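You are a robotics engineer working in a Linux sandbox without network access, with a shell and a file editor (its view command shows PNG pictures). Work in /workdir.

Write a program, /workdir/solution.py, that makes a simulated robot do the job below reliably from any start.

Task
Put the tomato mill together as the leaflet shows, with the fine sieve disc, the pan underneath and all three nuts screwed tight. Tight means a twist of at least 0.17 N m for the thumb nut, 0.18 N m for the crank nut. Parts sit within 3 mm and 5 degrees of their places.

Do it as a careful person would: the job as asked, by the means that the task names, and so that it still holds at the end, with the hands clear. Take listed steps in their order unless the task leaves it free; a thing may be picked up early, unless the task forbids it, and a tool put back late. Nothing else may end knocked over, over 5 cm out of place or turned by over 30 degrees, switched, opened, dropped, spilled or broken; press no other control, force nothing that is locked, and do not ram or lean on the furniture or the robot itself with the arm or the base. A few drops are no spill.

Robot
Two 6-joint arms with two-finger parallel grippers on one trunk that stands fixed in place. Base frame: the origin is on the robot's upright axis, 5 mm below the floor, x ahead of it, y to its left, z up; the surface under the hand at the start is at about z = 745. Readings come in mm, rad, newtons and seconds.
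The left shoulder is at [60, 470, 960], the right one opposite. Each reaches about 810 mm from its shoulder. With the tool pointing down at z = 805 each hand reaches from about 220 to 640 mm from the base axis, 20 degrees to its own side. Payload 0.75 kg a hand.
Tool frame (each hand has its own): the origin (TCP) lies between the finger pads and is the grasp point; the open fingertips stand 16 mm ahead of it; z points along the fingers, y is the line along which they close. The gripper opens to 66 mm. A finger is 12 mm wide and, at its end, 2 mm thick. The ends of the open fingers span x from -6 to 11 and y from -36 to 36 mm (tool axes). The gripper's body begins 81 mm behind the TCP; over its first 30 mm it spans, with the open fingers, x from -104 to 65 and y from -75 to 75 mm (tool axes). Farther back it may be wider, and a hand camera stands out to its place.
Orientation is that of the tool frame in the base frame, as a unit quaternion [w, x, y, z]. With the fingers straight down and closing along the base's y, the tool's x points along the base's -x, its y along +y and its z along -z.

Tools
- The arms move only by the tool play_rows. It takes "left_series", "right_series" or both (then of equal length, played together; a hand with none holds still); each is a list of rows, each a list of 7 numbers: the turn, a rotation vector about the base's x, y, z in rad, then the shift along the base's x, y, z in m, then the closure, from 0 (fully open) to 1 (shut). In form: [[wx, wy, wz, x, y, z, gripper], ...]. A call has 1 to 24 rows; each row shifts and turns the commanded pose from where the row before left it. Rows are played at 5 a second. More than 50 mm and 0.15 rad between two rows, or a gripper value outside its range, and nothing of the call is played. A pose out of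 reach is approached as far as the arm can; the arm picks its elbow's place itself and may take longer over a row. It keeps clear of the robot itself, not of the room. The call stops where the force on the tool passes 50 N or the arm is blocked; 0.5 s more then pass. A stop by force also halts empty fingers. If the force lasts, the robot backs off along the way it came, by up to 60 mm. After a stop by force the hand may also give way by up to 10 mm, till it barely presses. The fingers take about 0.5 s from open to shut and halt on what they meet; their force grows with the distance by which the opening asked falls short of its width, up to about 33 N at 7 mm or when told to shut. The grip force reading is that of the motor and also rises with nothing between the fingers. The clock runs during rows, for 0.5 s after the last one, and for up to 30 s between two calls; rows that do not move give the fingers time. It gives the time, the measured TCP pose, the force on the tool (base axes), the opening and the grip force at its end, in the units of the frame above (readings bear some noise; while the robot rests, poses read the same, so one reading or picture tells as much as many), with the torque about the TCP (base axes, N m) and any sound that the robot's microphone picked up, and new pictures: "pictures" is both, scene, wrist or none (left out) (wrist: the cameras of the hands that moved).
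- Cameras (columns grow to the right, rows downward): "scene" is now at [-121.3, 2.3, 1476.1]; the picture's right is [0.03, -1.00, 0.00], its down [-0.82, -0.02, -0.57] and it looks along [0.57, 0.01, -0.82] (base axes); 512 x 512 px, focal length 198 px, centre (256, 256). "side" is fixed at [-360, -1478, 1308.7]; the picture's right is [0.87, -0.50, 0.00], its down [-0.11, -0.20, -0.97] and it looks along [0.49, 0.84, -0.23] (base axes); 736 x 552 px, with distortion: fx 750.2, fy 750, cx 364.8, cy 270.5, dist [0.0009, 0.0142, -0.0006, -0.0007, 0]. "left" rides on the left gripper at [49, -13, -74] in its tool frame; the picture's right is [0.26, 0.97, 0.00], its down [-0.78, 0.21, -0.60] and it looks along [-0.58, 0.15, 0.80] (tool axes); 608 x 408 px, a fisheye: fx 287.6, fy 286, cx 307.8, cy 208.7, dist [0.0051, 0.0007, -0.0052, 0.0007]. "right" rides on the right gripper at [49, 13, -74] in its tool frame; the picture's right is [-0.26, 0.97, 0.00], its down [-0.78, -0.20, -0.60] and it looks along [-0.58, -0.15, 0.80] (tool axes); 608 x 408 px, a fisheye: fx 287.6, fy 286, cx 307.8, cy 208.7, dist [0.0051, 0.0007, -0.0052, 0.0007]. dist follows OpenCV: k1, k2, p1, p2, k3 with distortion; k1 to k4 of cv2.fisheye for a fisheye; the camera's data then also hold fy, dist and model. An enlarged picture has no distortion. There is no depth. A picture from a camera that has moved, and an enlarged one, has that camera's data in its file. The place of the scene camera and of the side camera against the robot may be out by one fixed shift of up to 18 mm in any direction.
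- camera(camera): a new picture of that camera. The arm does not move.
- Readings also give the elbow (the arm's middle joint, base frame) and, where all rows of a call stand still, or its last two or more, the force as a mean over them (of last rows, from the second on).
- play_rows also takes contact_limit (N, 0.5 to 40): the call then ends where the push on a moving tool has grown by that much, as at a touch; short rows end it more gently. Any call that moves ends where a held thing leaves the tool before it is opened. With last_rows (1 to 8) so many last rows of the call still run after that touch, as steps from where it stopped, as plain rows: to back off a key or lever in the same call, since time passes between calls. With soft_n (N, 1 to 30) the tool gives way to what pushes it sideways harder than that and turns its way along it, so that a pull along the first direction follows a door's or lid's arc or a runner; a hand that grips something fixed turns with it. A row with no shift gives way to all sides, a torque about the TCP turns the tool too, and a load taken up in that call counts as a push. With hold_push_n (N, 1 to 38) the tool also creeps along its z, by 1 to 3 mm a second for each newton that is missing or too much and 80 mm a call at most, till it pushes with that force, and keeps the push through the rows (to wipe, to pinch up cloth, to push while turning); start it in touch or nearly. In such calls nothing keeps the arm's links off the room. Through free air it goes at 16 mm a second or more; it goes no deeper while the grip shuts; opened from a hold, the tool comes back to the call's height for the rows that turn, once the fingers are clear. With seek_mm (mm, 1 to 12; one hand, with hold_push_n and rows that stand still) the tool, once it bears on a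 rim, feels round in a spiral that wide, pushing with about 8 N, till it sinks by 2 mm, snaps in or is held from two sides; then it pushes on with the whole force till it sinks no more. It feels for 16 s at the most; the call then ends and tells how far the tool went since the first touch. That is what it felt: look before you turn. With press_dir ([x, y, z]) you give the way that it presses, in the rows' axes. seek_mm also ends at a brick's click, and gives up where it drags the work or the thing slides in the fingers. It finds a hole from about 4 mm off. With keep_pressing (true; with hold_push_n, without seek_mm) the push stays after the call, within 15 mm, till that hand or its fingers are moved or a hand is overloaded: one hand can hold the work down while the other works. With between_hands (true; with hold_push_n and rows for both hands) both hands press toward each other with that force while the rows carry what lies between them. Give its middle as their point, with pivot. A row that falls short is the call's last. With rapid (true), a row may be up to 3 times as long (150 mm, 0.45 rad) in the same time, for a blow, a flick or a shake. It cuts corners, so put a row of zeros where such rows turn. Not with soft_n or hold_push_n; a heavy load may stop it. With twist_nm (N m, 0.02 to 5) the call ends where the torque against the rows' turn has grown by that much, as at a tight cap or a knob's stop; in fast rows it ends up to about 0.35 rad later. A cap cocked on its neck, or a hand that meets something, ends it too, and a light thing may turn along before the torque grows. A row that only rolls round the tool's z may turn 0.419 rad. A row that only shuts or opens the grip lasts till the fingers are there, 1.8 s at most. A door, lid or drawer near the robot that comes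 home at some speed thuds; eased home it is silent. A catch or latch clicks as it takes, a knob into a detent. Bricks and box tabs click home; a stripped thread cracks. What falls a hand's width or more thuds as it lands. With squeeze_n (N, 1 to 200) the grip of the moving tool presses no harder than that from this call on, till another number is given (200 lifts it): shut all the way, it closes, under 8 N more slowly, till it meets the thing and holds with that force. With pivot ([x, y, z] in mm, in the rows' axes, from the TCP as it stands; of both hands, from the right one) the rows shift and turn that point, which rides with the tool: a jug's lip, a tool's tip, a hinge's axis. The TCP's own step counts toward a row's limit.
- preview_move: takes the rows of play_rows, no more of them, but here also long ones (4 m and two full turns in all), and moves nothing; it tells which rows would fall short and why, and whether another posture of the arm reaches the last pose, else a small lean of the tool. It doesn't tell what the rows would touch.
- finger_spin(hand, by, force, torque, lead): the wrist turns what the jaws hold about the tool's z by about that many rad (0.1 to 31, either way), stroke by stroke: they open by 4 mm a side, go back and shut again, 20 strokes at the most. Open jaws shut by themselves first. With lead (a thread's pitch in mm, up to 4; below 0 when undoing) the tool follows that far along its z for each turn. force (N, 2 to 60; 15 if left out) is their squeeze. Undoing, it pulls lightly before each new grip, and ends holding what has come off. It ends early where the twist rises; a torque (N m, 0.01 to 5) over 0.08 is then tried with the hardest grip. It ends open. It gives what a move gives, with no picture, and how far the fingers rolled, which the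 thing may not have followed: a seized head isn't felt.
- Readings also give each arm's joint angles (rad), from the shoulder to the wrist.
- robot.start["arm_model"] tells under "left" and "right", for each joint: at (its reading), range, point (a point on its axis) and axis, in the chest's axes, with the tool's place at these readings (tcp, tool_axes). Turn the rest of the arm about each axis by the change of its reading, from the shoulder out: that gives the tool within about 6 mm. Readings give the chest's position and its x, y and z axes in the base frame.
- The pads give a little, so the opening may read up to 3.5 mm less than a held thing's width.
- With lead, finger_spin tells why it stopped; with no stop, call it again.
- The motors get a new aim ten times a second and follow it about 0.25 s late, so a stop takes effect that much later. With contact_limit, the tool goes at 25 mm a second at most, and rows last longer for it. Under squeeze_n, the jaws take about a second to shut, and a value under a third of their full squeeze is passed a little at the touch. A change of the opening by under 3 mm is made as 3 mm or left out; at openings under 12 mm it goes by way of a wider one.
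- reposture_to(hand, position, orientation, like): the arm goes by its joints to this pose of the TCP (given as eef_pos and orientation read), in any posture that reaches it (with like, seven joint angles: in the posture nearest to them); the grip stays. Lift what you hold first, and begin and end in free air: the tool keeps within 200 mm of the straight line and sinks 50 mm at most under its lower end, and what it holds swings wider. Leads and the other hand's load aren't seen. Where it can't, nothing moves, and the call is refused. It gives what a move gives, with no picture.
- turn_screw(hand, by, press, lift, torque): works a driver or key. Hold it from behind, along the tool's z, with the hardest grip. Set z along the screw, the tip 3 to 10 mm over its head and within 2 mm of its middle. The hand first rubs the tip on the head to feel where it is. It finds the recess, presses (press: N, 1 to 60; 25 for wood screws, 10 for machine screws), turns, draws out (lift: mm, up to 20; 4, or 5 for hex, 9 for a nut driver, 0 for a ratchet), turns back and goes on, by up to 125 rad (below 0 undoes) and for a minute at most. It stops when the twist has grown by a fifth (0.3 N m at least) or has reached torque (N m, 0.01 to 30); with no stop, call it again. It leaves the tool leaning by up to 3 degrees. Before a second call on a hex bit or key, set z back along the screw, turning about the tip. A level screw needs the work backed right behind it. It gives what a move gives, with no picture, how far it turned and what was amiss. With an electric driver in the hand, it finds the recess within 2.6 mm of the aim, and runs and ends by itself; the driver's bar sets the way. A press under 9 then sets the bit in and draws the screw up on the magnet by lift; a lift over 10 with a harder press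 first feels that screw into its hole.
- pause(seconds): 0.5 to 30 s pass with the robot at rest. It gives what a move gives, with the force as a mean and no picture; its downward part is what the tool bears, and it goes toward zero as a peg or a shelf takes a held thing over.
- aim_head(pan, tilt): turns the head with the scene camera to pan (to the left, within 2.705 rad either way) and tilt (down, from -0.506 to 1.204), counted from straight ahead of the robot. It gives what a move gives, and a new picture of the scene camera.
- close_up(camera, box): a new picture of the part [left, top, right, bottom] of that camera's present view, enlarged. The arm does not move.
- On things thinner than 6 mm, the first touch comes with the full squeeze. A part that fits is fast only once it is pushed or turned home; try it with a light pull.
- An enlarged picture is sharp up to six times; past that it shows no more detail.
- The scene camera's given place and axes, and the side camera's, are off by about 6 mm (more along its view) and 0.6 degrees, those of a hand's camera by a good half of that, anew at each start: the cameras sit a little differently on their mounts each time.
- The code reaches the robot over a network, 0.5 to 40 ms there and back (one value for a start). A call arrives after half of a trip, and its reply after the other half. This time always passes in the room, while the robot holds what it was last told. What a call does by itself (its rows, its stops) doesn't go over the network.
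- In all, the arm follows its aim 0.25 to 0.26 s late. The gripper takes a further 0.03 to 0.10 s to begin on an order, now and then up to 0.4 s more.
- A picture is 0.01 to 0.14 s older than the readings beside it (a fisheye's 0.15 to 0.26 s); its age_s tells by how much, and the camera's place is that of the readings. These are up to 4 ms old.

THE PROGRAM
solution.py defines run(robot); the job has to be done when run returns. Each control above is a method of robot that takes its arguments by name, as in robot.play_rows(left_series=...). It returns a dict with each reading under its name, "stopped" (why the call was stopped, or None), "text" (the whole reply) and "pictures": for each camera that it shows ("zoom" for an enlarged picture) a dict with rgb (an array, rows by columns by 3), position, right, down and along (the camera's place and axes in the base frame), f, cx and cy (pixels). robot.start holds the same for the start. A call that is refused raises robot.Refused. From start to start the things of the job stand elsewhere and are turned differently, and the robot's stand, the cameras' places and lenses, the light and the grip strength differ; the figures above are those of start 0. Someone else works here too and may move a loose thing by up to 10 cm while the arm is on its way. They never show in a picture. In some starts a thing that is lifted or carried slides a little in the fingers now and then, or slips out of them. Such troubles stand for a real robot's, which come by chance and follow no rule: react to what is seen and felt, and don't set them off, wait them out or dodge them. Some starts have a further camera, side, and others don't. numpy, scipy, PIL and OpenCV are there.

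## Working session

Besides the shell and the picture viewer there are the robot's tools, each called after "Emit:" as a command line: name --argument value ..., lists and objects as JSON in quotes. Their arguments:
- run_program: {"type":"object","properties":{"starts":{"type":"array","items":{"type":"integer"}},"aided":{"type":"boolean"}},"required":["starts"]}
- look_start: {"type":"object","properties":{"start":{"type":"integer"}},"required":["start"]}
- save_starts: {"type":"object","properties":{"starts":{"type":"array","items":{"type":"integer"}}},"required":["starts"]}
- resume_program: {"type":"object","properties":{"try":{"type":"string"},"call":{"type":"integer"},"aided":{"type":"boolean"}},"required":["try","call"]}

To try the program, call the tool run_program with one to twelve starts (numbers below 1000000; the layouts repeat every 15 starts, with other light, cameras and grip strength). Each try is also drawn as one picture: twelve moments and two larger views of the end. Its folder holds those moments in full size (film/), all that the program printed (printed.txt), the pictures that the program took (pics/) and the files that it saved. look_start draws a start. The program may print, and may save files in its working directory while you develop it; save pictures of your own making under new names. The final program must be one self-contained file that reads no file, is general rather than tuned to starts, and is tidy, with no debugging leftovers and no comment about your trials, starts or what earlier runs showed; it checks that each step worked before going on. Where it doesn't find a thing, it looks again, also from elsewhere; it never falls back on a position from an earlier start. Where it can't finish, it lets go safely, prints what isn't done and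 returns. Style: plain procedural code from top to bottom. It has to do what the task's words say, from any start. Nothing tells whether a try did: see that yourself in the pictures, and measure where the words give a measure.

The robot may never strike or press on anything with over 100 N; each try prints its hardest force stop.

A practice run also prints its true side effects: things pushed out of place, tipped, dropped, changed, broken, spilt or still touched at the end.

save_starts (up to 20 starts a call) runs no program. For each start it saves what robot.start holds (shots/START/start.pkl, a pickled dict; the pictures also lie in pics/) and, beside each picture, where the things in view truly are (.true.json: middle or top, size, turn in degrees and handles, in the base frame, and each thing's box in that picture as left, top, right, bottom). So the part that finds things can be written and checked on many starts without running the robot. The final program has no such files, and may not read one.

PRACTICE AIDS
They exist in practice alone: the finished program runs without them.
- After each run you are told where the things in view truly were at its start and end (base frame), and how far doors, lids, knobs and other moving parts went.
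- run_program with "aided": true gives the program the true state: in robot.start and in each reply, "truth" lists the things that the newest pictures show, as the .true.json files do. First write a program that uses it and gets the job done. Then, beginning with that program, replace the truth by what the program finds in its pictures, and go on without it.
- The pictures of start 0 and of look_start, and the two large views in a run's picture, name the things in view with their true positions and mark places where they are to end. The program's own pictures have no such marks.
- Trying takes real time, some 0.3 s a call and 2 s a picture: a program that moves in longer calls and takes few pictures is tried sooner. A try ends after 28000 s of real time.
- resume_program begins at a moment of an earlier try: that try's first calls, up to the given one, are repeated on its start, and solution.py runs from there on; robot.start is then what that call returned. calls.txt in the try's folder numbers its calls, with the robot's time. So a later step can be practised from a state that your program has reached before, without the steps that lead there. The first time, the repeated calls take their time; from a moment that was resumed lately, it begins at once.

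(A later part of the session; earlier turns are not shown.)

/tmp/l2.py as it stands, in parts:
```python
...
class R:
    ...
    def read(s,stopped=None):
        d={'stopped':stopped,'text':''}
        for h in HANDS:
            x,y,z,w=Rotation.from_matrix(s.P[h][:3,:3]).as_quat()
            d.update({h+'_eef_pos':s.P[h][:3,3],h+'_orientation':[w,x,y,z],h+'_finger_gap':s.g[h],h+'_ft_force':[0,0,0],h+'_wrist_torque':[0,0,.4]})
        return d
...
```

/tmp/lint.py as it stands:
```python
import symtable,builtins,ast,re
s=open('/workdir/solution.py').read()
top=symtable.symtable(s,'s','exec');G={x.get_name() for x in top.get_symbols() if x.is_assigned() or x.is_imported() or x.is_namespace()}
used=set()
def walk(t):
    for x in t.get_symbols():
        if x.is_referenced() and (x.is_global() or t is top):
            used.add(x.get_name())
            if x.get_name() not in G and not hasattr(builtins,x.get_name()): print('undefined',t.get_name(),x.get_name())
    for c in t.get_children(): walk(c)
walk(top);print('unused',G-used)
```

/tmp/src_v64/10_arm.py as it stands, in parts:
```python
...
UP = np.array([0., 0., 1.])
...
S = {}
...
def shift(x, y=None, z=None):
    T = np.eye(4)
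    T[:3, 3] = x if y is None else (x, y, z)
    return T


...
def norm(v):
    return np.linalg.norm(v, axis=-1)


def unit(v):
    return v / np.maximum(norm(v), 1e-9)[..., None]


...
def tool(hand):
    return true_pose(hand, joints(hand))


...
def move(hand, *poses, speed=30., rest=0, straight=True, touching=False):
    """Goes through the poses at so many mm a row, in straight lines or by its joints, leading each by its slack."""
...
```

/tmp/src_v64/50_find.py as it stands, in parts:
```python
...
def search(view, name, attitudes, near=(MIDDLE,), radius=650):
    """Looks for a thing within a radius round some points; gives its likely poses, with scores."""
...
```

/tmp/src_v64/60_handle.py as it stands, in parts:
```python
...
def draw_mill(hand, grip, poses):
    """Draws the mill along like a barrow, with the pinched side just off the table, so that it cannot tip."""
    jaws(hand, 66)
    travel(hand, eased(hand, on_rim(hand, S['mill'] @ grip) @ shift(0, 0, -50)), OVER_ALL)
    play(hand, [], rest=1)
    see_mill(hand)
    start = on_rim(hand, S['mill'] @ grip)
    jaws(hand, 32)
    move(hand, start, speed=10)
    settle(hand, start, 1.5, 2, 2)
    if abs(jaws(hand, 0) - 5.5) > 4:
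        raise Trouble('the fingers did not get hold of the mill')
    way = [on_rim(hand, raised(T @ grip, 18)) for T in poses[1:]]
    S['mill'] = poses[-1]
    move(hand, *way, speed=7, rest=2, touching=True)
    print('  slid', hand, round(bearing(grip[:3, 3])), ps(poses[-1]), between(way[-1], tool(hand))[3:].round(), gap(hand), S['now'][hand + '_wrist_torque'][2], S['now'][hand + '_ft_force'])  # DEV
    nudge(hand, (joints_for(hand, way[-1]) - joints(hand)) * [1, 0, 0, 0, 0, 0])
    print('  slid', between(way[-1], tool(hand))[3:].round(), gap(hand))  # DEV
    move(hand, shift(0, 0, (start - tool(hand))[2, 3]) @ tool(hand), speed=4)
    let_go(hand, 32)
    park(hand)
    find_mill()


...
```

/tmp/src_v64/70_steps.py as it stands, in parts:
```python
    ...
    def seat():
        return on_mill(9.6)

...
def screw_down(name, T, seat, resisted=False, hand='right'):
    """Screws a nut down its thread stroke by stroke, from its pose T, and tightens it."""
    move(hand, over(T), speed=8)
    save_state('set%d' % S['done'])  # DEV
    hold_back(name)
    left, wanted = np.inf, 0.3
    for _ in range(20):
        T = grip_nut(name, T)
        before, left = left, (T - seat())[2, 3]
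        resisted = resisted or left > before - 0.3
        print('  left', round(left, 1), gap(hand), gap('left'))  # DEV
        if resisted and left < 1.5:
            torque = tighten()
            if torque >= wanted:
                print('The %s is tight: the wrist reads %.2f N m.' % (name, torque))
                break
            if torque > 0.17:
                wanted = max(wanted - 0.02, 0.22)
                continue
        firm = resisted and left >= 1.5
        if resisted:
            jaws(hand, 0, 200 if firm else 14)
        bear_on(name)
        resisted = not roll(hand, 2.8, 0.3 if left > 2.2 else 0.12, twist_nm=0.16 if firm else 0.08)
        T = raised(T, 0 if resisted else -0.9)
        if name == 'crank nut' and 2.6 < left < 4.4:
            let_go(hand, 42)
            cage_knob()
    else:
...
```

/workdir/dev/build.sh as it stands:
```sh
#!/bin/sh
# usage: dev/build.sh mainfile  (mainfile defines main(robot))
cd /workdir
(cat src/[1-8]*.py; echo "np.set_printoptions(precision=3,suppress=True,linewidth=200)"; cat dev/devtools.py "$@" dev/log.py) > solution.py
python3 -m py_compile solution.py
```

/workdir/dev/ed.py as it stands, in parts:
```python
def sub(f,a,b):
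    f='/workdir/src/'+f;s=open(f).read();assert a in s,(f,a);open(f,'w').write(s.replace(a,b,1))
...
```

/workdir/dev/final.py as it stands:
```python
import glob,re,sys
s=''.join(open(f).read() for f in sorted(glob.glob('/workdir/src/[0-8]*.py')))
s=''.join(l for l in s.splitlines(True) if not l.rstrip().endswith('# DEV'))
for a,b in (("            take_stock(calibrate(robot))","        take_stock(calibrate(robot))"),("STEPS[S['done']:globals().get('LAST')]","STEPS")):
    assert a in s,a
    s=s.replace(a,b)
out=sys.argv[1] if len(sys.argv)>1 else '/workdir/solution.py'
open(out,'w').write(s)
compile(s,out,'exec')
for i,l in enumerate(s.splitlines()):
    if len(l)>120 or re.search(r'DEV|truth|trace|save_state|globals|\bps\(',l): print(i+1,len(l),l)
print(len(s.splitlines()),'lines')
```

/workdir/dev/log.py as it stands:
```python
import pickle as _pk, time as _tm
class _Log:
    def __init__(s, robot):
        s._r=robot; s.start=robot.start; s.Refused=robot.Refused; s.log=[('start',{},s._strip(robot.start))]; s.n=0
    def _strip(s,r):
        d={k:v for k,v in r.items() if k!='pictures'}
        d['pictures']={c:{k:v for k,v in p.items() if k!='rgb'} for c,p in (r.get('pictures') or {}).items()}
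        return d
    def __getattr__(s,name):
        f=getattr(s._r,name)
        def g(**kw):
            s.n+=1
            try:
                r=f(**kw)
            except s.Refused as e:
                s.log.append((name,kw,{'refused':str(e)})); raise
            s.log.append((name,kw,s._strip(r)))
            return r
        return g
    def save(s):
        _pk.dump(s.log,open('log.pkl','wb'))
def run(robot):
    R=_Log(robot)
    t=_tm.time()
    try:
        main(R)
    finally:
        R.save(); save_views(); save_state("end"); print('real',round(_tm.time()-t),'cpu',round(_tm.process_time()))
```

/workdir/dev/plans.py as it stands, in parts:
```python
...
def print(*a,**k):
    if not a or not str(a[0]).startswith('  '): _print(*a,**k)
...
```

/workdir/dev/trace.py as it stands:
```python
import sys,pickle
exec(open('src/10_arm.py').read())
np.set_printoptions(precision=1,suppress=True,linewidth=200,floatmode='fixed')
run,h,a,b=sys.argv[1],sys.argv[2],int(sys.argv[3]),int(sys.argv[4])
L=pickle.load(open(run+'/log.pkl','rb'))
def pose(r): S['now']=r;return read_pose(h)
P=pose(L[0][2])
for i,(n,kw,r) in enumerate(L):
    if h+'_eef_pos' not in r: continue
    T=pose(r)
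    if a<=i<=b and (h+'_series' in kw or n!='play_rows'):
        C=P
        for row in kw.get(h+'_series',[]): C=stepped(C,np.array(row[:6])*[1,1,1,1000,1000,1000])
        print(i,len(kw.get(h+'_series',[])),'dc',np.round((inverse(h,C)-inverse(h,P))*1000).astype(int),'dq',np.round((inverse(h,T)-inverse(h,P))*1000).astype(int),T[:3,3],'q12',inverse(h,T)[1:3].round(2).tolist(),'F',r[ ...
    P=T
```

```bash
cd /workdir && cat > /tmp/ed65.py <<'EOF'
exec(open('dev/ed.py').read())
sub('70_steps.py','''    """Screws a nut down its thread stroke by stroke, from its pose T, and tightens it."""
''','''    """Screws a nut down its thread stroke by stroke, from its pose T, and tightens it where it resists at its seat.
    Where it resists higher up, a firm stroke is tried first."""
''')
sub('70_steps.py','left, wanted = np.inf, 0.3\n','left, wanted, near = np.inf, 0.3, 1.5\n')
sub('70_steps.py','if resisted and left < 1.5:','if resisted and left < near:')
sub('70_steps.py','''        firm = resisted and left >= 1.5
''','''        firm = resisted and left >= near
        if firm and left < 3.5:
            near = left + 0.5
''')
sub('60_handle.py','''    move(hand, shift(0, 0, (start - tool(hand))[2, 3]) @ tool(hand), speed=4)
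''','''    rocking_down = unit((tool(hand) - S['mill'])[:3, 3] * [1, 1, 0]) - UP
    move(hand, shift(rocking_down * (tool(hand) - start)[2, 3]) @ tool(hand), speed=4)
''')
EOF
python3 /tmp/ed65.py
cat > /tmp/ft.py <<'EOF'
import glob,re,numpy as np,collections
V=collections.defaultdict(list);Tr=collections.Counter();H=collections.defaultdict(list)
for d in sorted(sum((glob.glob('runs/%s_start*'%r) for r in ('042','045','051','059','060','063','064')),[])):
    try: L=open(d+'/out.txt').read().split('\n')
    except Exception: continue
    seen=set()
    for i,l in enumerate(L):
        m=re.match(r'\d+   FITTED (\D+) \[.*tilt (\S+) (\S+)\] \[(.*)\]',l)
        if m:
            V[m.group(1)].append(round(float(np.linalg.norm(np.array(m.group(4).split(),float))),1))
            s=re.search(r'\] (\S+) (\S+) \[',L[i-1]); H[m.group(1)].append(max(map(float,s.groups())))
        m=re.search(r'Trying again, as (.*)',l)
        if m: seen.add(re.sub(r'\d+','',m.group(1))[:95])
    Tr.update(seen)
for k,v in V.items(): print(k,len(v),np.round(np.percentile(v,[50,75,95]),1),sorted(v)[-6:],'score',sorted(H[k])[:4])
for k,v in Tr.most_common(): print(v,k)
EOF
python3 /tmp/ft.py; cat dev/fetch.py
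```

```text
pan 110 [1.3 2.  3.7] [3.7, 3.8, 3.8, 5.9, 10.3, 11.0] score [0.77, 0.8, 0.81, 0.81]
disc 73 [1.1 1.2 1.8] [1.6, 1.7, 1.9, 1.9, 2.1, 2.4] score [0.85, 0.85, 0.85, 0.86]
rotor 73 [0.7 1.  1.4] [1.3, 1.4, 1.4, 1.5, 2.0, 2.5] score [0.54, 0.61, 0.64, 0.64]
spring 73 [0.7 0.9 1.5] [1.4, 1.5, 1.5, 1.9, 2.1, 2.7] score [0.65, 0.65, 0.66, 0.66]
bar 72 [0.8 0.9 1.3] [1.2, 1.3, 1.4, 1.4, 1.4, 1.4] score [0.83, 0.83, 0.83, 0.84]
thumb nut 143 [0.8 1.  1.3] [1.4, 1.4, 1.5, 1.6, 2.4, 3.3] score [0.68, 0.68, 0.72, 0.73]
crank 71 [0.5 0.7 1.2] [1.2, 1.2, 1.2, 1.5, 1.8, 2.1] score [0.54, 0.59, 0.61, 0.62]
crank nut 166 [1.  1.6 2.1] [2.7, 2.8, 2.8, 2.8, 4.1, 4.3] score [0.52, 0.55, 0.56, 0.57]
32 the pan does not sit in its place.
15 the right arm stopped: stopped in row  (right hand): the held thing left the tool; the commande
13 the thumb nut is not where it was expected.
12 the left arm stopped: stopped in row  (left hand): the held thing left the tool; the commanded 
10 the pan is not where it was expected.
5 the crank had to be laid out anew.
5 the left arm stopped: stopped in row  (left hand): the force on the tool passed its limit at  N
3 the disc is not where it was expected.
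2 the bar slid in the fingers.
2 the crank nut does not sit in its place.
2 the crank is not where it was expected.
1 the bar is not to be seen.
1 the crank does not turn to the front.
1 the crank nut is not where it was expected.
1 the pan slid in the fingers.
1 the rotor is not where it was expected.
1 the rotor had to be laid out anew.
1 the pan's nose did not come up.
1 the thumb nut does not sit in its place.
1 the right arm stopped: stopped in row  (right hand): the arm was blocked (hand on something out
1 the rotor does not sit in the fingers as it should.
1 the right arm stopped: out of reach.
1 the frame is not where it was expected.
1 the right arm stopped: stopped in row  (right hand): the force on the tool passed its limit at 
1 the thumb nut does not come tight.
main=run
PATIENCE=5
STEPS=(("fetch",lambda:None),)
```

```bash
cd /workdir && cp -r src /tmp/src_v65 && sh dev/build.sh dev/fetch.py
```

```text
(no output)
```

Emit:
run_program --starts '[52,56,64,26,31,25,28,6]' --aided true

```text
start 52: the program ran to its end; ended at 298 s after 169 calls; force stops 0; side effects: none; picture: runs/065_start52/film.png
truly, at the start (base frame, mm): mill frame middle [491.0, 132.0, 821.0], turned -80.0 degrees; catch pan middle [462.0, 503.0, 770.0], turned -77.0 degrees; fine sieve disc middle [414.0, 330.0, 757.0], turned -77.0 degrees; paddle rotor middle [634.0, -30.0, 802.0], turned -77.0 degrees; coil spring middle [685.0, -154.0, 765.0], turned -77.0 degrees; cross bar middle [548.0, -102.0, 761.0], turned -77.0 degrees; crank middle [631.0, -127.0, 767.0], turned -77.0 degrees; thumb nut middle [473.0, -46.0, 755.0], turned -77.0 degrees; thumb nut middle [487.0, -111.0, 755.0], turned -77.0 degrees; crank nut middle [503.0, -180.0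, 756.0], turned -77.0 degrees; coarse sieve disc middle [552.0, 361.0, 759.0], turned -77.0 degrees; pan board middle [465.0, 422.0, 743.0], turned -77.0 degrees; crank board middle [580.0, -95.0, 752.0], turned -77.0 degrees
truly, at the end (base frame, mm): mill frame middle [291.0, -41.0, 821.0], turned 170.0 degrees; catch pan middle [462.0, 503.0, 770.0], turned -77.0 degrees; fine sieve disc middle [414.0, 330.0, 757.0], turned -77.0 degrees; paddle rotor middle [634.0, -30.0, 802.0], turned -77.0 degrees; coil spring middle [685.0, -154.0, 765.0], turned -77.0 degrees; cross bar middle [548.0, -102.0, 761.0], turned -77.0 degrees; crank middle [631.0, -127.0, 767.0], turned -77.0 degrees; thumb nut middle [473.0, -46.0, 755.0], turned -77.0 degrees; thumb nut middle [487.0, -111.0, 755.0], turned -77.0 degrees; crank nut middle [503.0, -180.0, 756.0], turned -77.0 degrees; pan board middle [465.0, 422.0, 743.0], turned -77.0 degrees; coarse sieve disc middle [552.0, 361.0, 759.0], turned -77.0 degrees; checked towel middle [626.0, -442.0, 761.0], its own corners [[596.0, -441.0, 740.0], [705.0, -367.0, 740.0], [735.0, -453.0, 740.0], [508.0, -572.0, 740.0]], 23% lying open
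real 463 cpu 79

start 56: the program ran to its end; ended at 346 s after 168 calls; force stops 1, the hardest at 50 N; side effects: none; picture: runs/065_start56/film.png
truly, at the start (base frame, mm): mill frame middle [589.0, -2.0, 825.0], turned -93.0 degrees; catch pan middle [594.0, 345.0, 774.0], turned -92.0 degrees; fine sieve disc middle [508.0, 196.0, 761.0], turned -92.0 degrees; paddle rotor middle [580.0, -213.0, 806.0], turned -97.0 degrees; coil spring middle [589.0, -348.0, 768.0], turned -97.0 degrees; cross bar middle [474.0, -253.0, 765.0], turned -97.0 degrees; crank middle [545.0, -305.0, 771.0], turned -97.0 degrees; thumb nut middle [421.0, -175.0, 758.0], turned -97.0 degrees; thumb nut middle [413.0, -242.0, 758.0], turned -97.0 degrees; crank nut middle [405.0, -313.0, 760.0], turned -97.0 degrees; crank board middle [508.0, -257.0, 755.0], turned -97.0 degrees; pan board middle [577.0, 269.0, 747.0], turned -92.0 degrees; coarse sieve disc middle [641.0, 190.0, 763.0], turned -92.0 degrees
truly, at the end (base frame, mm): mill frame middle [288.0, -37.0, 825.0], turned 170.0 degrees; catch pan middle [599.0, 358.0, 774.0], turned -97.0 degrees; fine sieve disc middle [504.0, 212.0, 761.0], turned -96.0 degrees; paddle rotor middle [580.0, -213.0, 806.0], turned -97.0 degrees; coil spring middle [589.0, -348.0, 768.0], turned -97.0 degrees; cross bar middle [474.0, -253.0, 765.0], turned -97.0 degrees; crank middle [545.0, -305.0, 771.0], turned -97.0 degrees; thumb nut middle [421.0, -175.0, 758.0], turned -97.0 degrees; thumb nut middle [413.0, -242.0, 758.0], turned -97.0 degrees; crank nut middle [405.0, -313.0, 760.0], turned -97.0 degrees; checked towel middle [510.0, -608.0, 764.0], its own corners [[482.0, -599.0, 743.0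], [606.0, -556.0, 743.0], [612.0, -646.0, 743.0], [363.0, -703.0, 743.0]], 23% lying open; crank board middle [508.0, -257.0, 755.0], turned -97.0 degrees
Trying again, as the left arm stopped: stopped in row 16 (left hand): the held thing left the tool; the commanded pose is now the measured one.
Trying again, as the left arm stopped: stopped in row 13 (left hand): the force on the tool passed its limit at 50 N (the readings are from after the stop); the commanded pose is now the measured one.
real 567 cpu 125

start 64: the program ran to its end; ended at 293 s after 166 calls; force stops 0; side effects: none; picture: runs/065_start64/film.png
truly, at the start (base frame, mm): mill frame middle [618.0, 81.0, 823.0], turned -104.0 degrees; catch pan middle [629.0, 422.0, 772.0], turned -96.0 degrees; fine sieve disc middle [538.0, 290.0, 759.0], turned -96.0 degrees; paddle rotor middle [613.0, -138.0, 804.0], turned -91.0 degrees; coil spring middle [634.0, -271.0, 766.0], turned -91.0 degrees; cross bar middle [512.0, -189.0, 763.0], turned -91.0 degrees; crank middle [587.0, -233.0, 769.0], turned -91.0 degrees; thumb nut middle [452.0, -117.0, 756.0], turned -91.0 degrees; thumb nut middle [451.0, -183.0, 756.0], turned -91.0 degrees; crank nut middle [449.0, -254.0, 758.0], turned -91.0 degrees; crank board middle [545.0, -189.0, 753.0], turned -91.0 degrees; pan board middle [609.0, 354.0, 745.0], turned -96.0 degrees; coarse sieve disc middle [666.0, 276.0, 760.0], turned -96.0 degrees
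truly, at the end (base frame, mm): mill frame middle [293.0, -49.0, 823.0], turned 166.0 degrees; catch pan middle [629.0, 422.0, 772.0], turned -96.0 degrees; fine sieve disc middle [538.0, 290.0, 759.0], turned -96.0 degrees; paddle rotor middle [613.0, -138.0, 804.0], turned -91.0 degrees; coil spring middle [634.0, -271.0, 766.0], turned -91.0 degrees; cross bar middle [512.0, -189.0, 763.0], turned -91.0 degrees; crank middle [587.0, -233.0, 769.0], turned -91.0 degrees; thumb nut middle [452.0, -117.0, 756.0], turned -91.0 degrees; thumb nut middle [451.0, -183.0, 756.0], turned -91.0 degrees; crank nut middle [449.0, -254.0, 758.0], turned -91.0 degrees; checked towel middle [484.0, -517.0, 762.0], its own corners [[456.0, -507.0, 741.0], [583.0, -472.0, 741.0], [584.0, -562.0, 741.0], [331.0, -602.0, 741.0]], 23% lying open
Trying again, as the left arm stopped: stopped in row 24 (left hand): the held thing left the tool; the commanded pose is now the measured one.
real 494 cpu 89

start 26: the program ran to its end; ended at 340 s after 173 calls; force stops 1, the hardest at 50 N; side effects: none; picture: runs/065_start26/film.png
truly, at the start (base frame, mm): mill frame middle [589.0, -2.0, 825.0], turned -93.0 degrees; catch pan middle [594.0, 345.0, 774.0], turned -92.0 degrees; fine sieve disc middle [508.0, 196.0, 761.0], turned -92.0 degrees; paddle rotor middle [580.0, -213.0, 806.0], turned -97.0 degrees; coil spring middle [589.0, -348.0, 768.0], turned -97.0 degrees; cross bar middle [474.0, -253.0, 765.0], turned -97.0 degrees; crank middle [545.0, -305.0, 771.0], turned -97.0 degrees; thumb nut middle [421.0, -175.0, 758.0], turned -97.0 degrees; thumb nut middle [413.0, -242.0, 758.0], turned -97.0 degrees; crank nut middle [405.0,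 -313.0, 760.0], turned -97.0 degrees; pan board middle [577.0, 269.0, 747.0], turned -92.0 degrees; coarse sieve disc middle [641.0, 190.0, 763.0], turned -92.0 degrees; crank board middle [508.0, -257.0, 755.0], turned -97.0 degrees
truly, at the end (base frame, mm): mill frame middle [286.0, -41.0, 825.0], turned 169.0 degrees; catch pan middle [594.0, 352.0, 774.0], turned -95.0 degrees; fine sieve disc middle [503.0, 206.0, 761.0], turned -95.0 degrees; paddle rotor middle [580.0, -213.0, 806.0], turned -97.0 degrees; coil spring middle [589.0, -348.0, 768.0], turned -97.0 degrees; cross bar middle [474.0, -253.0, 765.0], turned -97.0 degrees; crank middle [545.0, -305.0, 771.0], turned -97.0 degrees; thumb nut middle [421.0, -175.0, 758.0], turned -97.0 degrees; thumb nut middle [413.0, -242.0, 758.0], turned -97.0 degrees; crank nut middle [405.0, -313.0, 760.0], turned -97.0 degrees; checked towel middle [510.0, -608.0, 764.0], its own corners [[482.0, -599.0, 743.0], [606.0, -556.0, 743.0], [612.0, -646.0, 743.0], [363.0, -703.0, 743.0]], 23% lying open; crank board middle [508.0, -257.0, 755.0], turned -97.0 degrees
Trying again, as the left arm stopped: stopped in row 16 (left hand): the force on the tool passed its limit at 50 N (the readings are from after the stop); the commanded pose is now the measured one.
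real 551 cpu 104

start 31: the program ran to its end; ended at 407 s after 206 calls; force stops 1, the hardest at 50 N; side effects: none; picture: runs/065_start31/film.png
truly, at the start (base frame, mm): mill frame middle [609.0, 85.0, 830.0], turned -84.0 degrees; catch pan middle [565.0, 436.0, 778.0], turned -86.0 degrees; fine sieve disc middle [487.0, 281.0, 765.0], turned -86.0 degrees; paddle rotor middle [621.0, -135.0, 811.0], turned -95.0 degrees; coil spring middle [633.0, -271.0, 773.0], turned -95.0 degrees; cross bar middle [516.0, -178.0, 770.0], turned -95.0 degrees; crank middle [588.0, -228.0, 775.0], turned -95.0 degrees; thumb nut middle [461.0, -101.0, 763.0], turned -95.0 degrees; thumb nut middle [455.0, -168.0, 763.0], turned -95.0 degrees; crank nut middle [448.0, -240.0, 764.0], turned -95.0 degrees; crank board middle [550.0, -182.0, 760.0], turned -95.0 degrees
truly, at the end (base frame, mm): mill frame middle [284.0, -34.0, 830.0], turned 170.0 degrees; catch pan middle [565.0, 436.0, 778.0], turned -86.0 degrees; fine sieve disc middle [487.0, 281.0, 765.0], turned -86.0 degrees; paddle rotor middle [621.0, -135.0, 811.0], turned -95.0 degrees; coil spring middle [633.0, -271.0, 773.0], turned -95.0 degrees; cross bar middle [516.0, -178.0, 770.0], turned -95.0 degrees; crank middle [588.0, -228.0, 775.0], turned -95.0 degrees; thumb nut middle [461.0, -101.0, 763.0], turned -95.0 degrees; thumb nut middle [455.0, -168.0, 763.0], turned -95.0 degrees; crank nut middle [448.0, -240.0, 764.0], turned -95.0 degrees; checked towel middle [578.0, -519.0, 769.0], its own corners [[549.0, -513.0, 747.0], [668.0, -457.0, 747.0], [684.0, -547.0, 747.0], [442.0, -629.0, 748.0]], 23% lying open; pan board middle [554.0, 360.0, 751.0],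 turned -86.0 degrees
Trying again, as the left arm stopped: stopped in row 23 (left hand): the force on the tool passed its limit at 50 N (the readings are from after the stop); the commanded pose is now the measured one.
real 605 cpu 112

start 25: the program ran to its end; ended at 254 s after 140 calls; force stops 0; side effects: none; picture: runs/065_start25/film.png
truly, at the start (base frame, mm): mill frame middle [547.0, 6.0, 824.0], turned -88.0 degrees; catch pan middle [589.0, 349.0, 772.0], turned -92.0 degrees; fine sieve disc middle [504.0, 203.0, 759.0], turned -92.0 degrees; paddle rotor middle [639.0, -221.0, 805.0], turned -93.0 degrees; coil spring middle [657.0, -356.0, 767.0], turned -93.0 degrees; cross bar middle [537.0, -269.0, 763.0], turned -93.0 degrees; crank middle [611.0, -315.0, 769.0], turned -93.0 degrees; thumb nut middle [478.0, -194.0, 757.0], turned -93.0 degrees; thumb nut middle [475.0, -261.0, 757.0], turned -93.0 degrees; crank nut middle [471.0, -332.0, 758.0], turned -93.0 degrees; crank board middle [570.0, -270.0, 754.0], turned -93.0 degrees; pan board middle [572.0, 275.0, 745.0], turned -92.0 degrees; coarse sieve disc middle [638.0, 199.0, 761.0], turned -92.0 degrees
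truly, at the end (base frame, mm): mill frame middle [292.0, -49.0, 824.0], turned 169.0 degrees; catch pan middle [589.0, 349.0, 772.0], turned -92.0 degrees; fine sieve disc middle [504.0, 203.0, 759.0], turned -92.0 degrees; paddle rotor middle [639.0, -221.0, 805.0], turned -93.0 degrees; coil spring middle [657.0, -356.0, 767.0], turned -93.0 degrees; cross bar middle [537.0, -269.0, 763.0], turned -93.0 degrees; crank middle [611.0, -315.0, 769.0], turned -93.0 degrees; thumb nut middle [478.0, -194.0, 757.0], turned -93.0 degrees; thumb nut middle [475.0, -261.0, 757.0], turned -93.0 degrees; crank nut middle [471.0, -332.0, 758.0], turned -93.0 degrees; checked towel middle [510.0, -602.0, 763.0], its own corners [[482.0, -594.0, 741.0], [606.0, -550.0, 741.0], [613.0, -640.0, 741.0], [364.0, -698.0, 742.0]], 23% lying open
real 445 cpu 79

start 28: the program ran to its end; ended at 261 s after 144 calls; force stops 0; side effects: none; picture: runs/065_start28/film.png
truly, at the start (base frame, mm): mill frame middle [616.0, 108.0, 831.0], turned -89.0 degrees; catch pan middle [599.0, 460.0, 779.0], turned -92.0 degrees; fine sieve disc middle [508.0, 317.0, 766.0], turned -92.0 degrees; paddle rotor middle [607.0, -99.0, 812.0], turned -86.0 degrees; coil spring middle [640.0, -234.0, 773.0], turned -86.0 degrees; cross bar middle [508.0, -160.0, 770.0], turned -86.0 degrees; crank middle [588.0, -198.0, 776.0], turned -86.0 degrees; thumb nut middle [440.0, -91.0, 763.0], turned -86.0 degrees; thumb nut middle [444.0, -159.0, 763.0], turned -86.0 degrees; crank nut middle [449.0, -232.0, 765.0], turned -86.0 degrees; crank board middle [542.0, -157.0, 760.0], turned -86.0 degrees; checked towel middle [520.0, -490.0, 769.0], its own corners [[492.0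, -481.0, 748.0], [615.0, -437.0, 748.0], [623.0, -527.0, 748.0], [374.0, -586.0, 748.0]], 23% lying open; pan board middle [582.0, 388.0, 752.0], turned -92.0 degrees; coarse sieve disc middle [653.0, 312.0, 767.0], turned -92.0 degrees
truly, at the end (base frame, mm): mill frame middle [281.0, -46.0, 831.0], turned 173.0 degrees; catch pan middle [599.0, 460.0, 779.0], turned -92.0 degrees; fine sieve disc middle [508.0, 317.0, 766.0], turned -92.0 degrees; paddle rotor middle [607.0, -99.0, 812.0], turned -86.0 degrees; coil spring middle [640.0, -234.0, 773.0], turned -86.0 degrees; cross bar middle [508.0, -160.0, 770.0], turned -86.0 degrees; crank middle [588.0, -198.0, 776.0], turned -86.0 degrees; thumb nut middle [440.0, -91.0, 763.0], turned -86.0 degrees; thumb nut middle [444.0, -159.0, 763.0], turned -86.0 degrees; crank nut middle [449.0, -232.0, 765.0], turned -86.0 degrees; checked towel middle [520.0, -490.0, 769.0], its own corners [[492.0, -481.0, 748.0], [615.0, -437.0, 748.0], [623.0, -527.0, 748.0], [374.0, -586.0, 748.0]], 23% lying open; pan board middle [582.0, 388.0, 752.0], turned -92.0 degrees
real 422 cpu 73

start 6: the program ran to its end; ended at 379 s after 200 calls; force stops 1, the hardest at 50 N; side effects: none; picture: runs/065_start6/film.png
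truly, at the start (base frame, mm): mill frame middle [572.0, 63.0, 821.0], turned -85.0 degrees; catch pan middle [559.0, 423.0, 770.0], turned -86.0 degrees; fine sieve disc middle [488.0, 265.0, 757.0], turned -86.0 degrees; paddle rotor middle [624.0, -128.0, 802.0], turned -79.0 degrees; coil spring middle [674.0, -254.0, 764.0], turned -79.0 degrees; cross bar middle [536.0, -199.0, 761.0], turned -79.0 degrees; crank middle [619.0, -226.0, 767.0], turned -79.0 degrees; thumb nut middle [461.0, -142.0, 754.0], turned -79.0 degrees; thumb nut middle [474.0, -207.0, 754.0], turned -79.0 degrees; crank nut middle [489.0, -277.0, 756.0], turned -79.0 degrees; pan board middle [550.0, 346.0, 743.0], turned -86.0 degrees; coarse sieve disc middle [625.0, 274.0, 759.0], turned -86.0 degrees
truly, at the end (base frame, mm): mill frame middle [290.0, -45.0, 821.0], turned 166.0 degrees; catch pan middle [559.0, 423.0, 770.0], turned -86.0 degrees; fine sieve disc middle [488.0, 265.0, 757.0], turned -86.0 degrees; paddle rotor middle [624.0, -128.0, 802.0], turned -79.0 degrees; coil spring middle [674.0, -254.0, 764.0], turned -79.0 degrees; cross bar middle [536.0, -199.0, 761.0], turned -79.0 degrees; crank middle [619.0, -226.0, 767.0], turned -79.0 degrees; thumb nut middle [461.0, -142.0, 754.0], turned -79.0 degrees; thumb nut middle [474.0, -207.0, 754.0], turned -79.0 degrees; crank nut middle [489.0, -277.0, 756.0], turned -79.0 degrees; checked towel middle [579.0, -534.0, 760.0], its own corners [[550.0, -528.0, 739.0], [668.0, -471.0, 739.0], [685.0, -560.0, 739.0], [443.0, -644.0, 739.0]], 23% lying open; pan board middle [550.0, 346.0, 743.0], turned -86.0 degrees
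Trying again, as the left arm stopped: stopped in row 14 (left hand): the force on the tool passed its limit at 50 N (the readings are from after the stop); the commanded pose is now the measured one.
real 605 cpu 116
```

```bash
cd /workdir; for s in 56 26 31 6; do echo == $s; grep "slid left\|slid right\|Trying\|see frame \[[0-9]*\] [0-9.]* [0-9.]* \[" runs/065_start$s/out.txt | cut -c1-150; done; python3 dev/trace.py runs/065_start26 left 62 72 | cut -c1-190;  python3 dev/trace.py runs/065_start6 left 62 72 | cut -c1-190
```

```text
== 56
64   see frame [32] 0.80 0.80 [587.6 -5.5 742.0 yaw -3.7 tilt 0.0 -0.0]
69 Trying again, as the left arm stopped: stopped in row 16 (left hand): the held thing left the tool; the commanded pose is now the measured one.
82   see frame [39] 0.82 0.82 [550.6 5.4 742.0 yaw -11.4 tilt 0.0 0.0]
88   see frame [40] 0.70 0.70 [550.1 5.5 742.0 yaw -11.5 tilt 0.0 0.0]
92 Trying again, as the left arm stopped: stopped in row 13 (left hand): the force on the tool passed its limit at 50 N (the readings are from after t
106   see frame [47] 0.84 0.84 [515.2 23.2 742.0 yaw -17.4 tilt 0.0 0.0]
113   see frame [48] 0.79 0.79 [514.7 23.3 742.1 yaw -17.5 tilt 0.0 0.0]
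121   slid left -160 [292.8 92.9 742.1 yaw -32.4 tilt 0.0 0.0] [  1.   7. -16.] 4.9 -0.04 [6.0, -16.5, -20.3]
138   see frame [55] 0.77 0.76 [290.9 103.4 742.1 yaw -32.6 tilt 0.0 0.0]
144   see frame [56] 0.77 0.77 [290.8 102.7 742.3 yaw -32.4 tilt 0.0 0.1]
151   slid right 21 [288.0 -38.0 742.0 yaw -92.2 tilt 0.0 0.0] [ -4.  -1. -17.] 4.2 -0.14 [12.3, 15.8, -17.9]
168   see frame [63] 0.83 0.83 [287.2 -38.9 742.1 yaw -100.3 tilt 0.0 -0.0]
== 26
63   see frame [32] 0.76 0.76 [588.3 -4.8 741.8 yaw -3.6 tilt 0.0 -0.0]
68 Trying again, as the left arm stopped: stopped in row 16 (left hand): the force on the tool passed its limit at 50 N (the readings are from after t
82   see frame [39] 0.82 0.82 [535.3 -7.7 741.9 yaw -22.6 tilt 0.1 -0.0]
89   see frame [40] 0.75 0.75 [534.9 -7.5 741.9 yaw -22.7 tilt 0.1 0.0]
96   slid left -170 [292.6 93.3 742.2 yaw -37.4 tilt 0.1 -0.0] [  3.   7. -11.] 4.3 0.15 [7.4, -15.0, -16.1]
113   see frame [47] 0.80 0.80 [293.6 105.5 742.3 yaw -34.9 tilt 0.1 -0.0]
119   see frame [48] 0.77 0.77 [293.2 105.5 742.4 yaw -34.9 tilt 0.1 -0.0]
126   slid right 23 [288.0 -38.0 741.9 yaw -95.0 tilt 0.0 -0.1] [ -3.  -1. -15.] 5.1 -0.22 [12.7, 15.2, -16.4]
143   see frame [55] 0.82 0.82 [294.7 -37.5 742.1 yaw -106.7 tilt 0.1 0.0]
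150   see frame [56] 0.77 0.77 [294.9 -37.8 742.3 yaw -106.6 tilt 0.1 0.0]
155   slid right -109 [288.0 -38.0 741.9 yaw -98.8 tilt 0.1 0.0] [ -1.  -2. -17.] 5.1 -0.08 [6.6, 30.5, -13.7]
173   see frame [63] 0.83 0.83 [286.3 -42.8 742.0 yaw -100.9 tilt 0.1 -0.0]
== 31
63   see frame [32] 0.78 0.78 [610.2 82.7 745.9 yaw 6.1 tilt 0.0 -0.0]
68 Trying again, as the left arm stopped: stopped in row 23 (left hand): the force on the tool passed its limit at 50 N (the readings are from after t
81   see frame [39] 0.83 0.83 [534.0 77.3 746.1 yaw -13.4 tilt 0.0 0.0]
88   see frame [40] 0.82 0.82 [533.6 77.3 746.1 yaw -13.5 tilt 0.1 0.0]
96   slid left -157 [292.9 120.0 746.2 yaw -28.4 tilt 0.0 -0.0] [  5.   8. -14.] 4.5 -0.09 [7.9, -13.6, -19.8]
113   see frame [47] 0.83 0.83 [292.8 129.0 746.1 yaw -29.4 tilt 0.0 -0.0]
119   see frame [48] 0.66 0.67 [292.5 128.6 746.3 yaw -29.5 tilt 0.0 -0.0]
127   slid right 18 [288.0 -38.0 746.1 yaw -94.3 tilt -0.0 -0.0] [ -3.  -0. -16.] 6.0 -0.16 [11.6, 15.6, -17.5]
144   see frame [55] 0.81 0.80 [300.9 -37.0 746.2 yaw -114.9 tilt 0.1 0.0]
151   see frame [56] 0.73 0.73 [300.6 -36.7 746.4 yaw -114.7 tilt 0.1 0.0]
157   slid right -111 [288.0 -38.0 746.1 yaw -104.2 tilt 0.0 0.1] [  2.  -3. -19.] 5.3 -0.32 [7.7, 33.6, -8.9]
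176   see frame [63] 0.81 0.81 [288.2 -45.1 746.2 yaw -105.7 tilt 0.1 0.1]
183   see frame [64] 0.68 0.67 [288.0 -44.7 746.4 yaw -105.6 tilt 0.1 0.1]
187   slid right 117 [288.0 -38.0 746.1 yaw -96.3 tilt 0.0 0.1] [ -0.  -5. -19.] 5.0 -0.08 [-4.8, -4.9, -9.7]
206   see frame [71] 0.81 0.81 [286.1 -36.7 746.2 yaw -100.5 tilt 0.0 0.0]
== 6
63   see frame [32] 0.73 0.73 [571.9 62.9 737.6 yaw 5.0 tilt 0.0 -0.0]
67 Trying again, as the left arm stopped: stopped in row 14 (left hand): the force on the tool passed its limit at 50 N (the readings are from after t
81   see frame [39] 0.85 0.85 [534.6 55.7 737.6 yaw -8.8 tilt -0.0 0.0]
87   see frame [40] 0.77 0.77 [534.0 55.5 737.6 yaw -8.9 tilt -0.0 0.0]
96   slid left -170 [292.9 93.2 737.5 yaw -23.5 tilt -0.0 0.0] [  7.   8. -15.] 4.2 -0.21 [8.4, -13.7, -20.6]
113   see frame [47] 0.76 0.77 [296.1 104.2 737.7 yaw -21.7 tilt -0.1 0.0]
118   see frame [48] 0.81 0.81 [295.8 103.9 737.7 yaw -21.6 tilt -0.1 0.0]
122   slid left -165 [308.0 144.2 737.6 yaw -49.0 tilt -0.0 0.1] [-18.  -4.  -7.] 4.8 -0.16 [-7.4, -10.4, -4.3]
139   see frame [55] 0.78 0.78 [280.3 149.7 737.6 yaw -48.2 tilt -0.0 -0.0]
145   see frame [56] 0.71 0.73 [279.8 149.8 737.8 yaw -48.3 tilt -0.0 0.0]
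152   slid right 11 [288.0 -38.0 737.6 yaw -94.2 tilt -0.0 0.0] [ -5.   0. -15.] 7.2 -0.36 [10.3, 17.5, -14.8]
169   see frame [63] 0.82 0.82 [300.2 -38.9 737.7 yaw -111.5 tilt -0.0 0.0]
176   see frame [64] 0.74 0.74 [300.2 -39.2 737.8 yaw -111.5 tilt -0.0 0.0]
181   slid right -113 [288.0 -38.0 737.6 yaw -101.9 tilt -0.0 0.0] [  5.  -3. -18.] 4.8 -0.3 [7.3, 27.6, -13.7]
200   see frame [71] 0.81 0.81 [290.3 -45.2 737.7 yaw -103.7 tilt -0.0 0.1]
62 1 dc [0 0 0 0 0 0] dq [0 0 0 0 0 0] [492.5   4.6 930.8] q12 [0.64, 1.18] F [1.1, -2.7, 5.8] 0.01 65.9 
64 2 dc [0 0 0 0 0 0] dq [-1  0  5  4 -3 -3] [491.9   5.1 929.2] q12 [0.64, 1.19] F [2.6, -3.0, 3.2] 0.02 32.1 
65 10 dc [  -1  158 -160    2   -7   -6] dq [   1  155 -141   -4   -7   -3] [510.0 -14.8 887.1] q12 [0.79, 1.05] F [-11.5, 12.6, 1.5] 0.01 32.1 
66 1 dc [-1  0 -3  4 -3 -1] dq [ 0  1 -3  4 -5 -2] [511.3 -15.5 887.9] q12 [0.79, 1.04] F [-11.0, 12.8, 0.8] 0.01 32.1 
67 2 dc [0 0 0 0 0 0] dq [ 1  3 -9 -4  8 -4] [511.8 -15.9 888.7] q12 [0.8, 1.03] F [-11.1, 13.9, 0.7] 0.03 4.3 
68 24 dc [-280 -189  170  386  436 -349] dq [-135  -56   38  307  307 -146] [450.9   4.0 889.1] q12 [0.74, 1.07] F [-5.4, 10.0, -0.2] -0.31 5.1 stopped in row 16 (left hand): the force on th
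69 1 dc [0 0 0 0 0 0] dq [ 0  0 -1  0  0  0] [450.9   3.9 889.1] q12 [0.74, 1.07] F [-4.3, 9.8, 0.0] -0.34 5.1 
70 2 dc [0 0 0 0 0 0] dq [  6   0  -8  -3   4 -11] [454.2   5.2 891.7] q12 [0.74, 1.06] F [-4.4, 9.0, -3.0] -0.2 18.1 
71 10 dc [ -13 -106   36   -6   62  -12] dq [-18 -76  28  -9  65 -23] [437.6  11.0 922.9] q12 [0.66, 1.09] F [8.9, -13.7, -2.7] -0.13 17.0 
72 5 dc [  -1  -34 -177  -30  203   48] dq [   0  -27 -176  -34  207   47] [435.1  12.6 988.4] q12 [0.64, 0.92] F [1.1, -1.0, -6.1] -0.05 17.0 
62 1 dc [0 0 0 0 0 0] dq [ 0  0  1  0 -1  0] [480.0  44.0 930.4] q12 [0.66, 1.09] F [2.7, -4.2, 4.8] 0.04 66.0 
64 2 dc [0 0 0 0 0 0] dq [ 0  1 -2 -1  3  1] [479.9  44.1 930.4] q12 [0.66, 1.08] F [-2.2, 2.9, 1.3] -0.04 32.1 
65 9 dc [ 25 111 -59   4 -67   8] dq [ 22 103 -39   7 -68  10] [499.3  39.9 886.7] q12 [0.76, 1.04] F [-10.6, 12.7, 0.3] 0.05 32.1 
66 2 dc [0 0 0 0 0 0] dq [ 2  2 -5 -4  2  3] [500.2  39.9 886.8] q12 [0.76, 1.04] F [-10.1, 13.7, -0.1] -0.09 4.2 
67 24 dc [-242 -246  323  104  130 -152] dq [-89 -17  21  95 200  37] [454.3  48.7 886.7] q12 [0.75, 1.06] F [-4.8, 10.2, -4.5] -0.44 4.2 stopped in row 14 (left hand): the force on the tool
68 1 dc [0 0 0 0 0 0] dq [ 0  1 -1  0  0  1] [454.6  48.7 886.7] q12 [0.75, 1.06] F [-4.9, 11.6, -4.7] -0.4 4.2 
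69 2 dc [0 0 0 0 0 0] dq [  2   2  -3   0   1 -33] [455.9  49.2 886.7] q12 [0.75, 1.06] F [-1.1, 2.3, -1.8] -0.08 16.5 
70 8 dc [-24 -78 -21 -12  82 -25] dq [-25 -54 -24 -12  90 -22] [440.6  47.3 922.1] q12 [0.7, 1.03] F [5.2, -5.7, -5.4] -0.1 16.2 
71 6 dc [   1  -16 -175  -20  199   62] dq [  -1  -11 -213  -22  217   61] [439.1  47.3 991.0] q12 [0.69, 0.82] F [-6.0, 9.7, -5.1] -0.03 16.2 
72 24 dc [ 175 -202  216  -69   13  -83] dq [ 173 -183  194  -68   20  -75] [ 465.7  141.9 1021.8] q12 [0.5, 1.01] F [11.6, -12.5, 1.8] -0.09 16.2 
```

```bash
cd /workdir && python3 dev/final.py && python3 /tmp/lint.py && cp solution.py /tmp/final_v65.py && grep -c "DEV\|truth\|save_state\|open(" solution.py; wc -l solution.py; awk 'length>120' solution.py | wc -l; sed -n '/^def screw_down/,/^def fit_nut/p' solution.py
```

```text
1824 lines
unused {'run'}
0
1824 solution.py
0
def screw_down(name, T, seat, resisted=False, hand='right'):
    """Screws a nut down its thread stroke by stroke, from its pose T, and tightens it where it resists at its seat.
    Where it resists higher up, a firm stroke is tried first."""
    move(hand, over(T), speed=8)
    hold_back(name)
    left, wanted, near = np.inf, 0.3, 1.5
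    for _ in range(20):
        T = grip_nut(name, T)
        before, left = left, (T - seat())[2, 3]
        resisted = resisted or left > before - 0.3
        if resisted and left < near:
            torque = tighten()
            if torque >= wanted:
                print('The %s is tight: the wrist reads %.2f N m.' % (name, torque))
                break
            if torque > 0.17:
                wanted = max(wanted - 0.02, 0.22)
                continue
        firm = resisted and left >= near
        if firm and left < 3.5:
            near = left + 0.5
        if resisted:
            jaws(hand, 0, 200 if firm else 14)
        bear_on(name)
        resisted = not roll(hand, 2.8, 0.3 if left > 2.2 else 0.12, twist_nm=0.16 if firm else 0.08)
        T = raised(T, 0 if resisted else -0.9)
        if name == 'crank nut' and 2.6 < left < 4.4:
            let_go(hand, 42)
            cage_knob()
    else:
        raise Trouble('the %s does not come tight' % name)
    let_go(hand, 50)
    move(hand, eased(hand, raised(tool(hand), 40)), speed=12)
    stand_back(name)
    see_mill_from_both_sides()
    S['let go'] = [(name, seat())]
    check_seat(HANDS, name, seat)


def fit_nut(name, tip, seat):
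```

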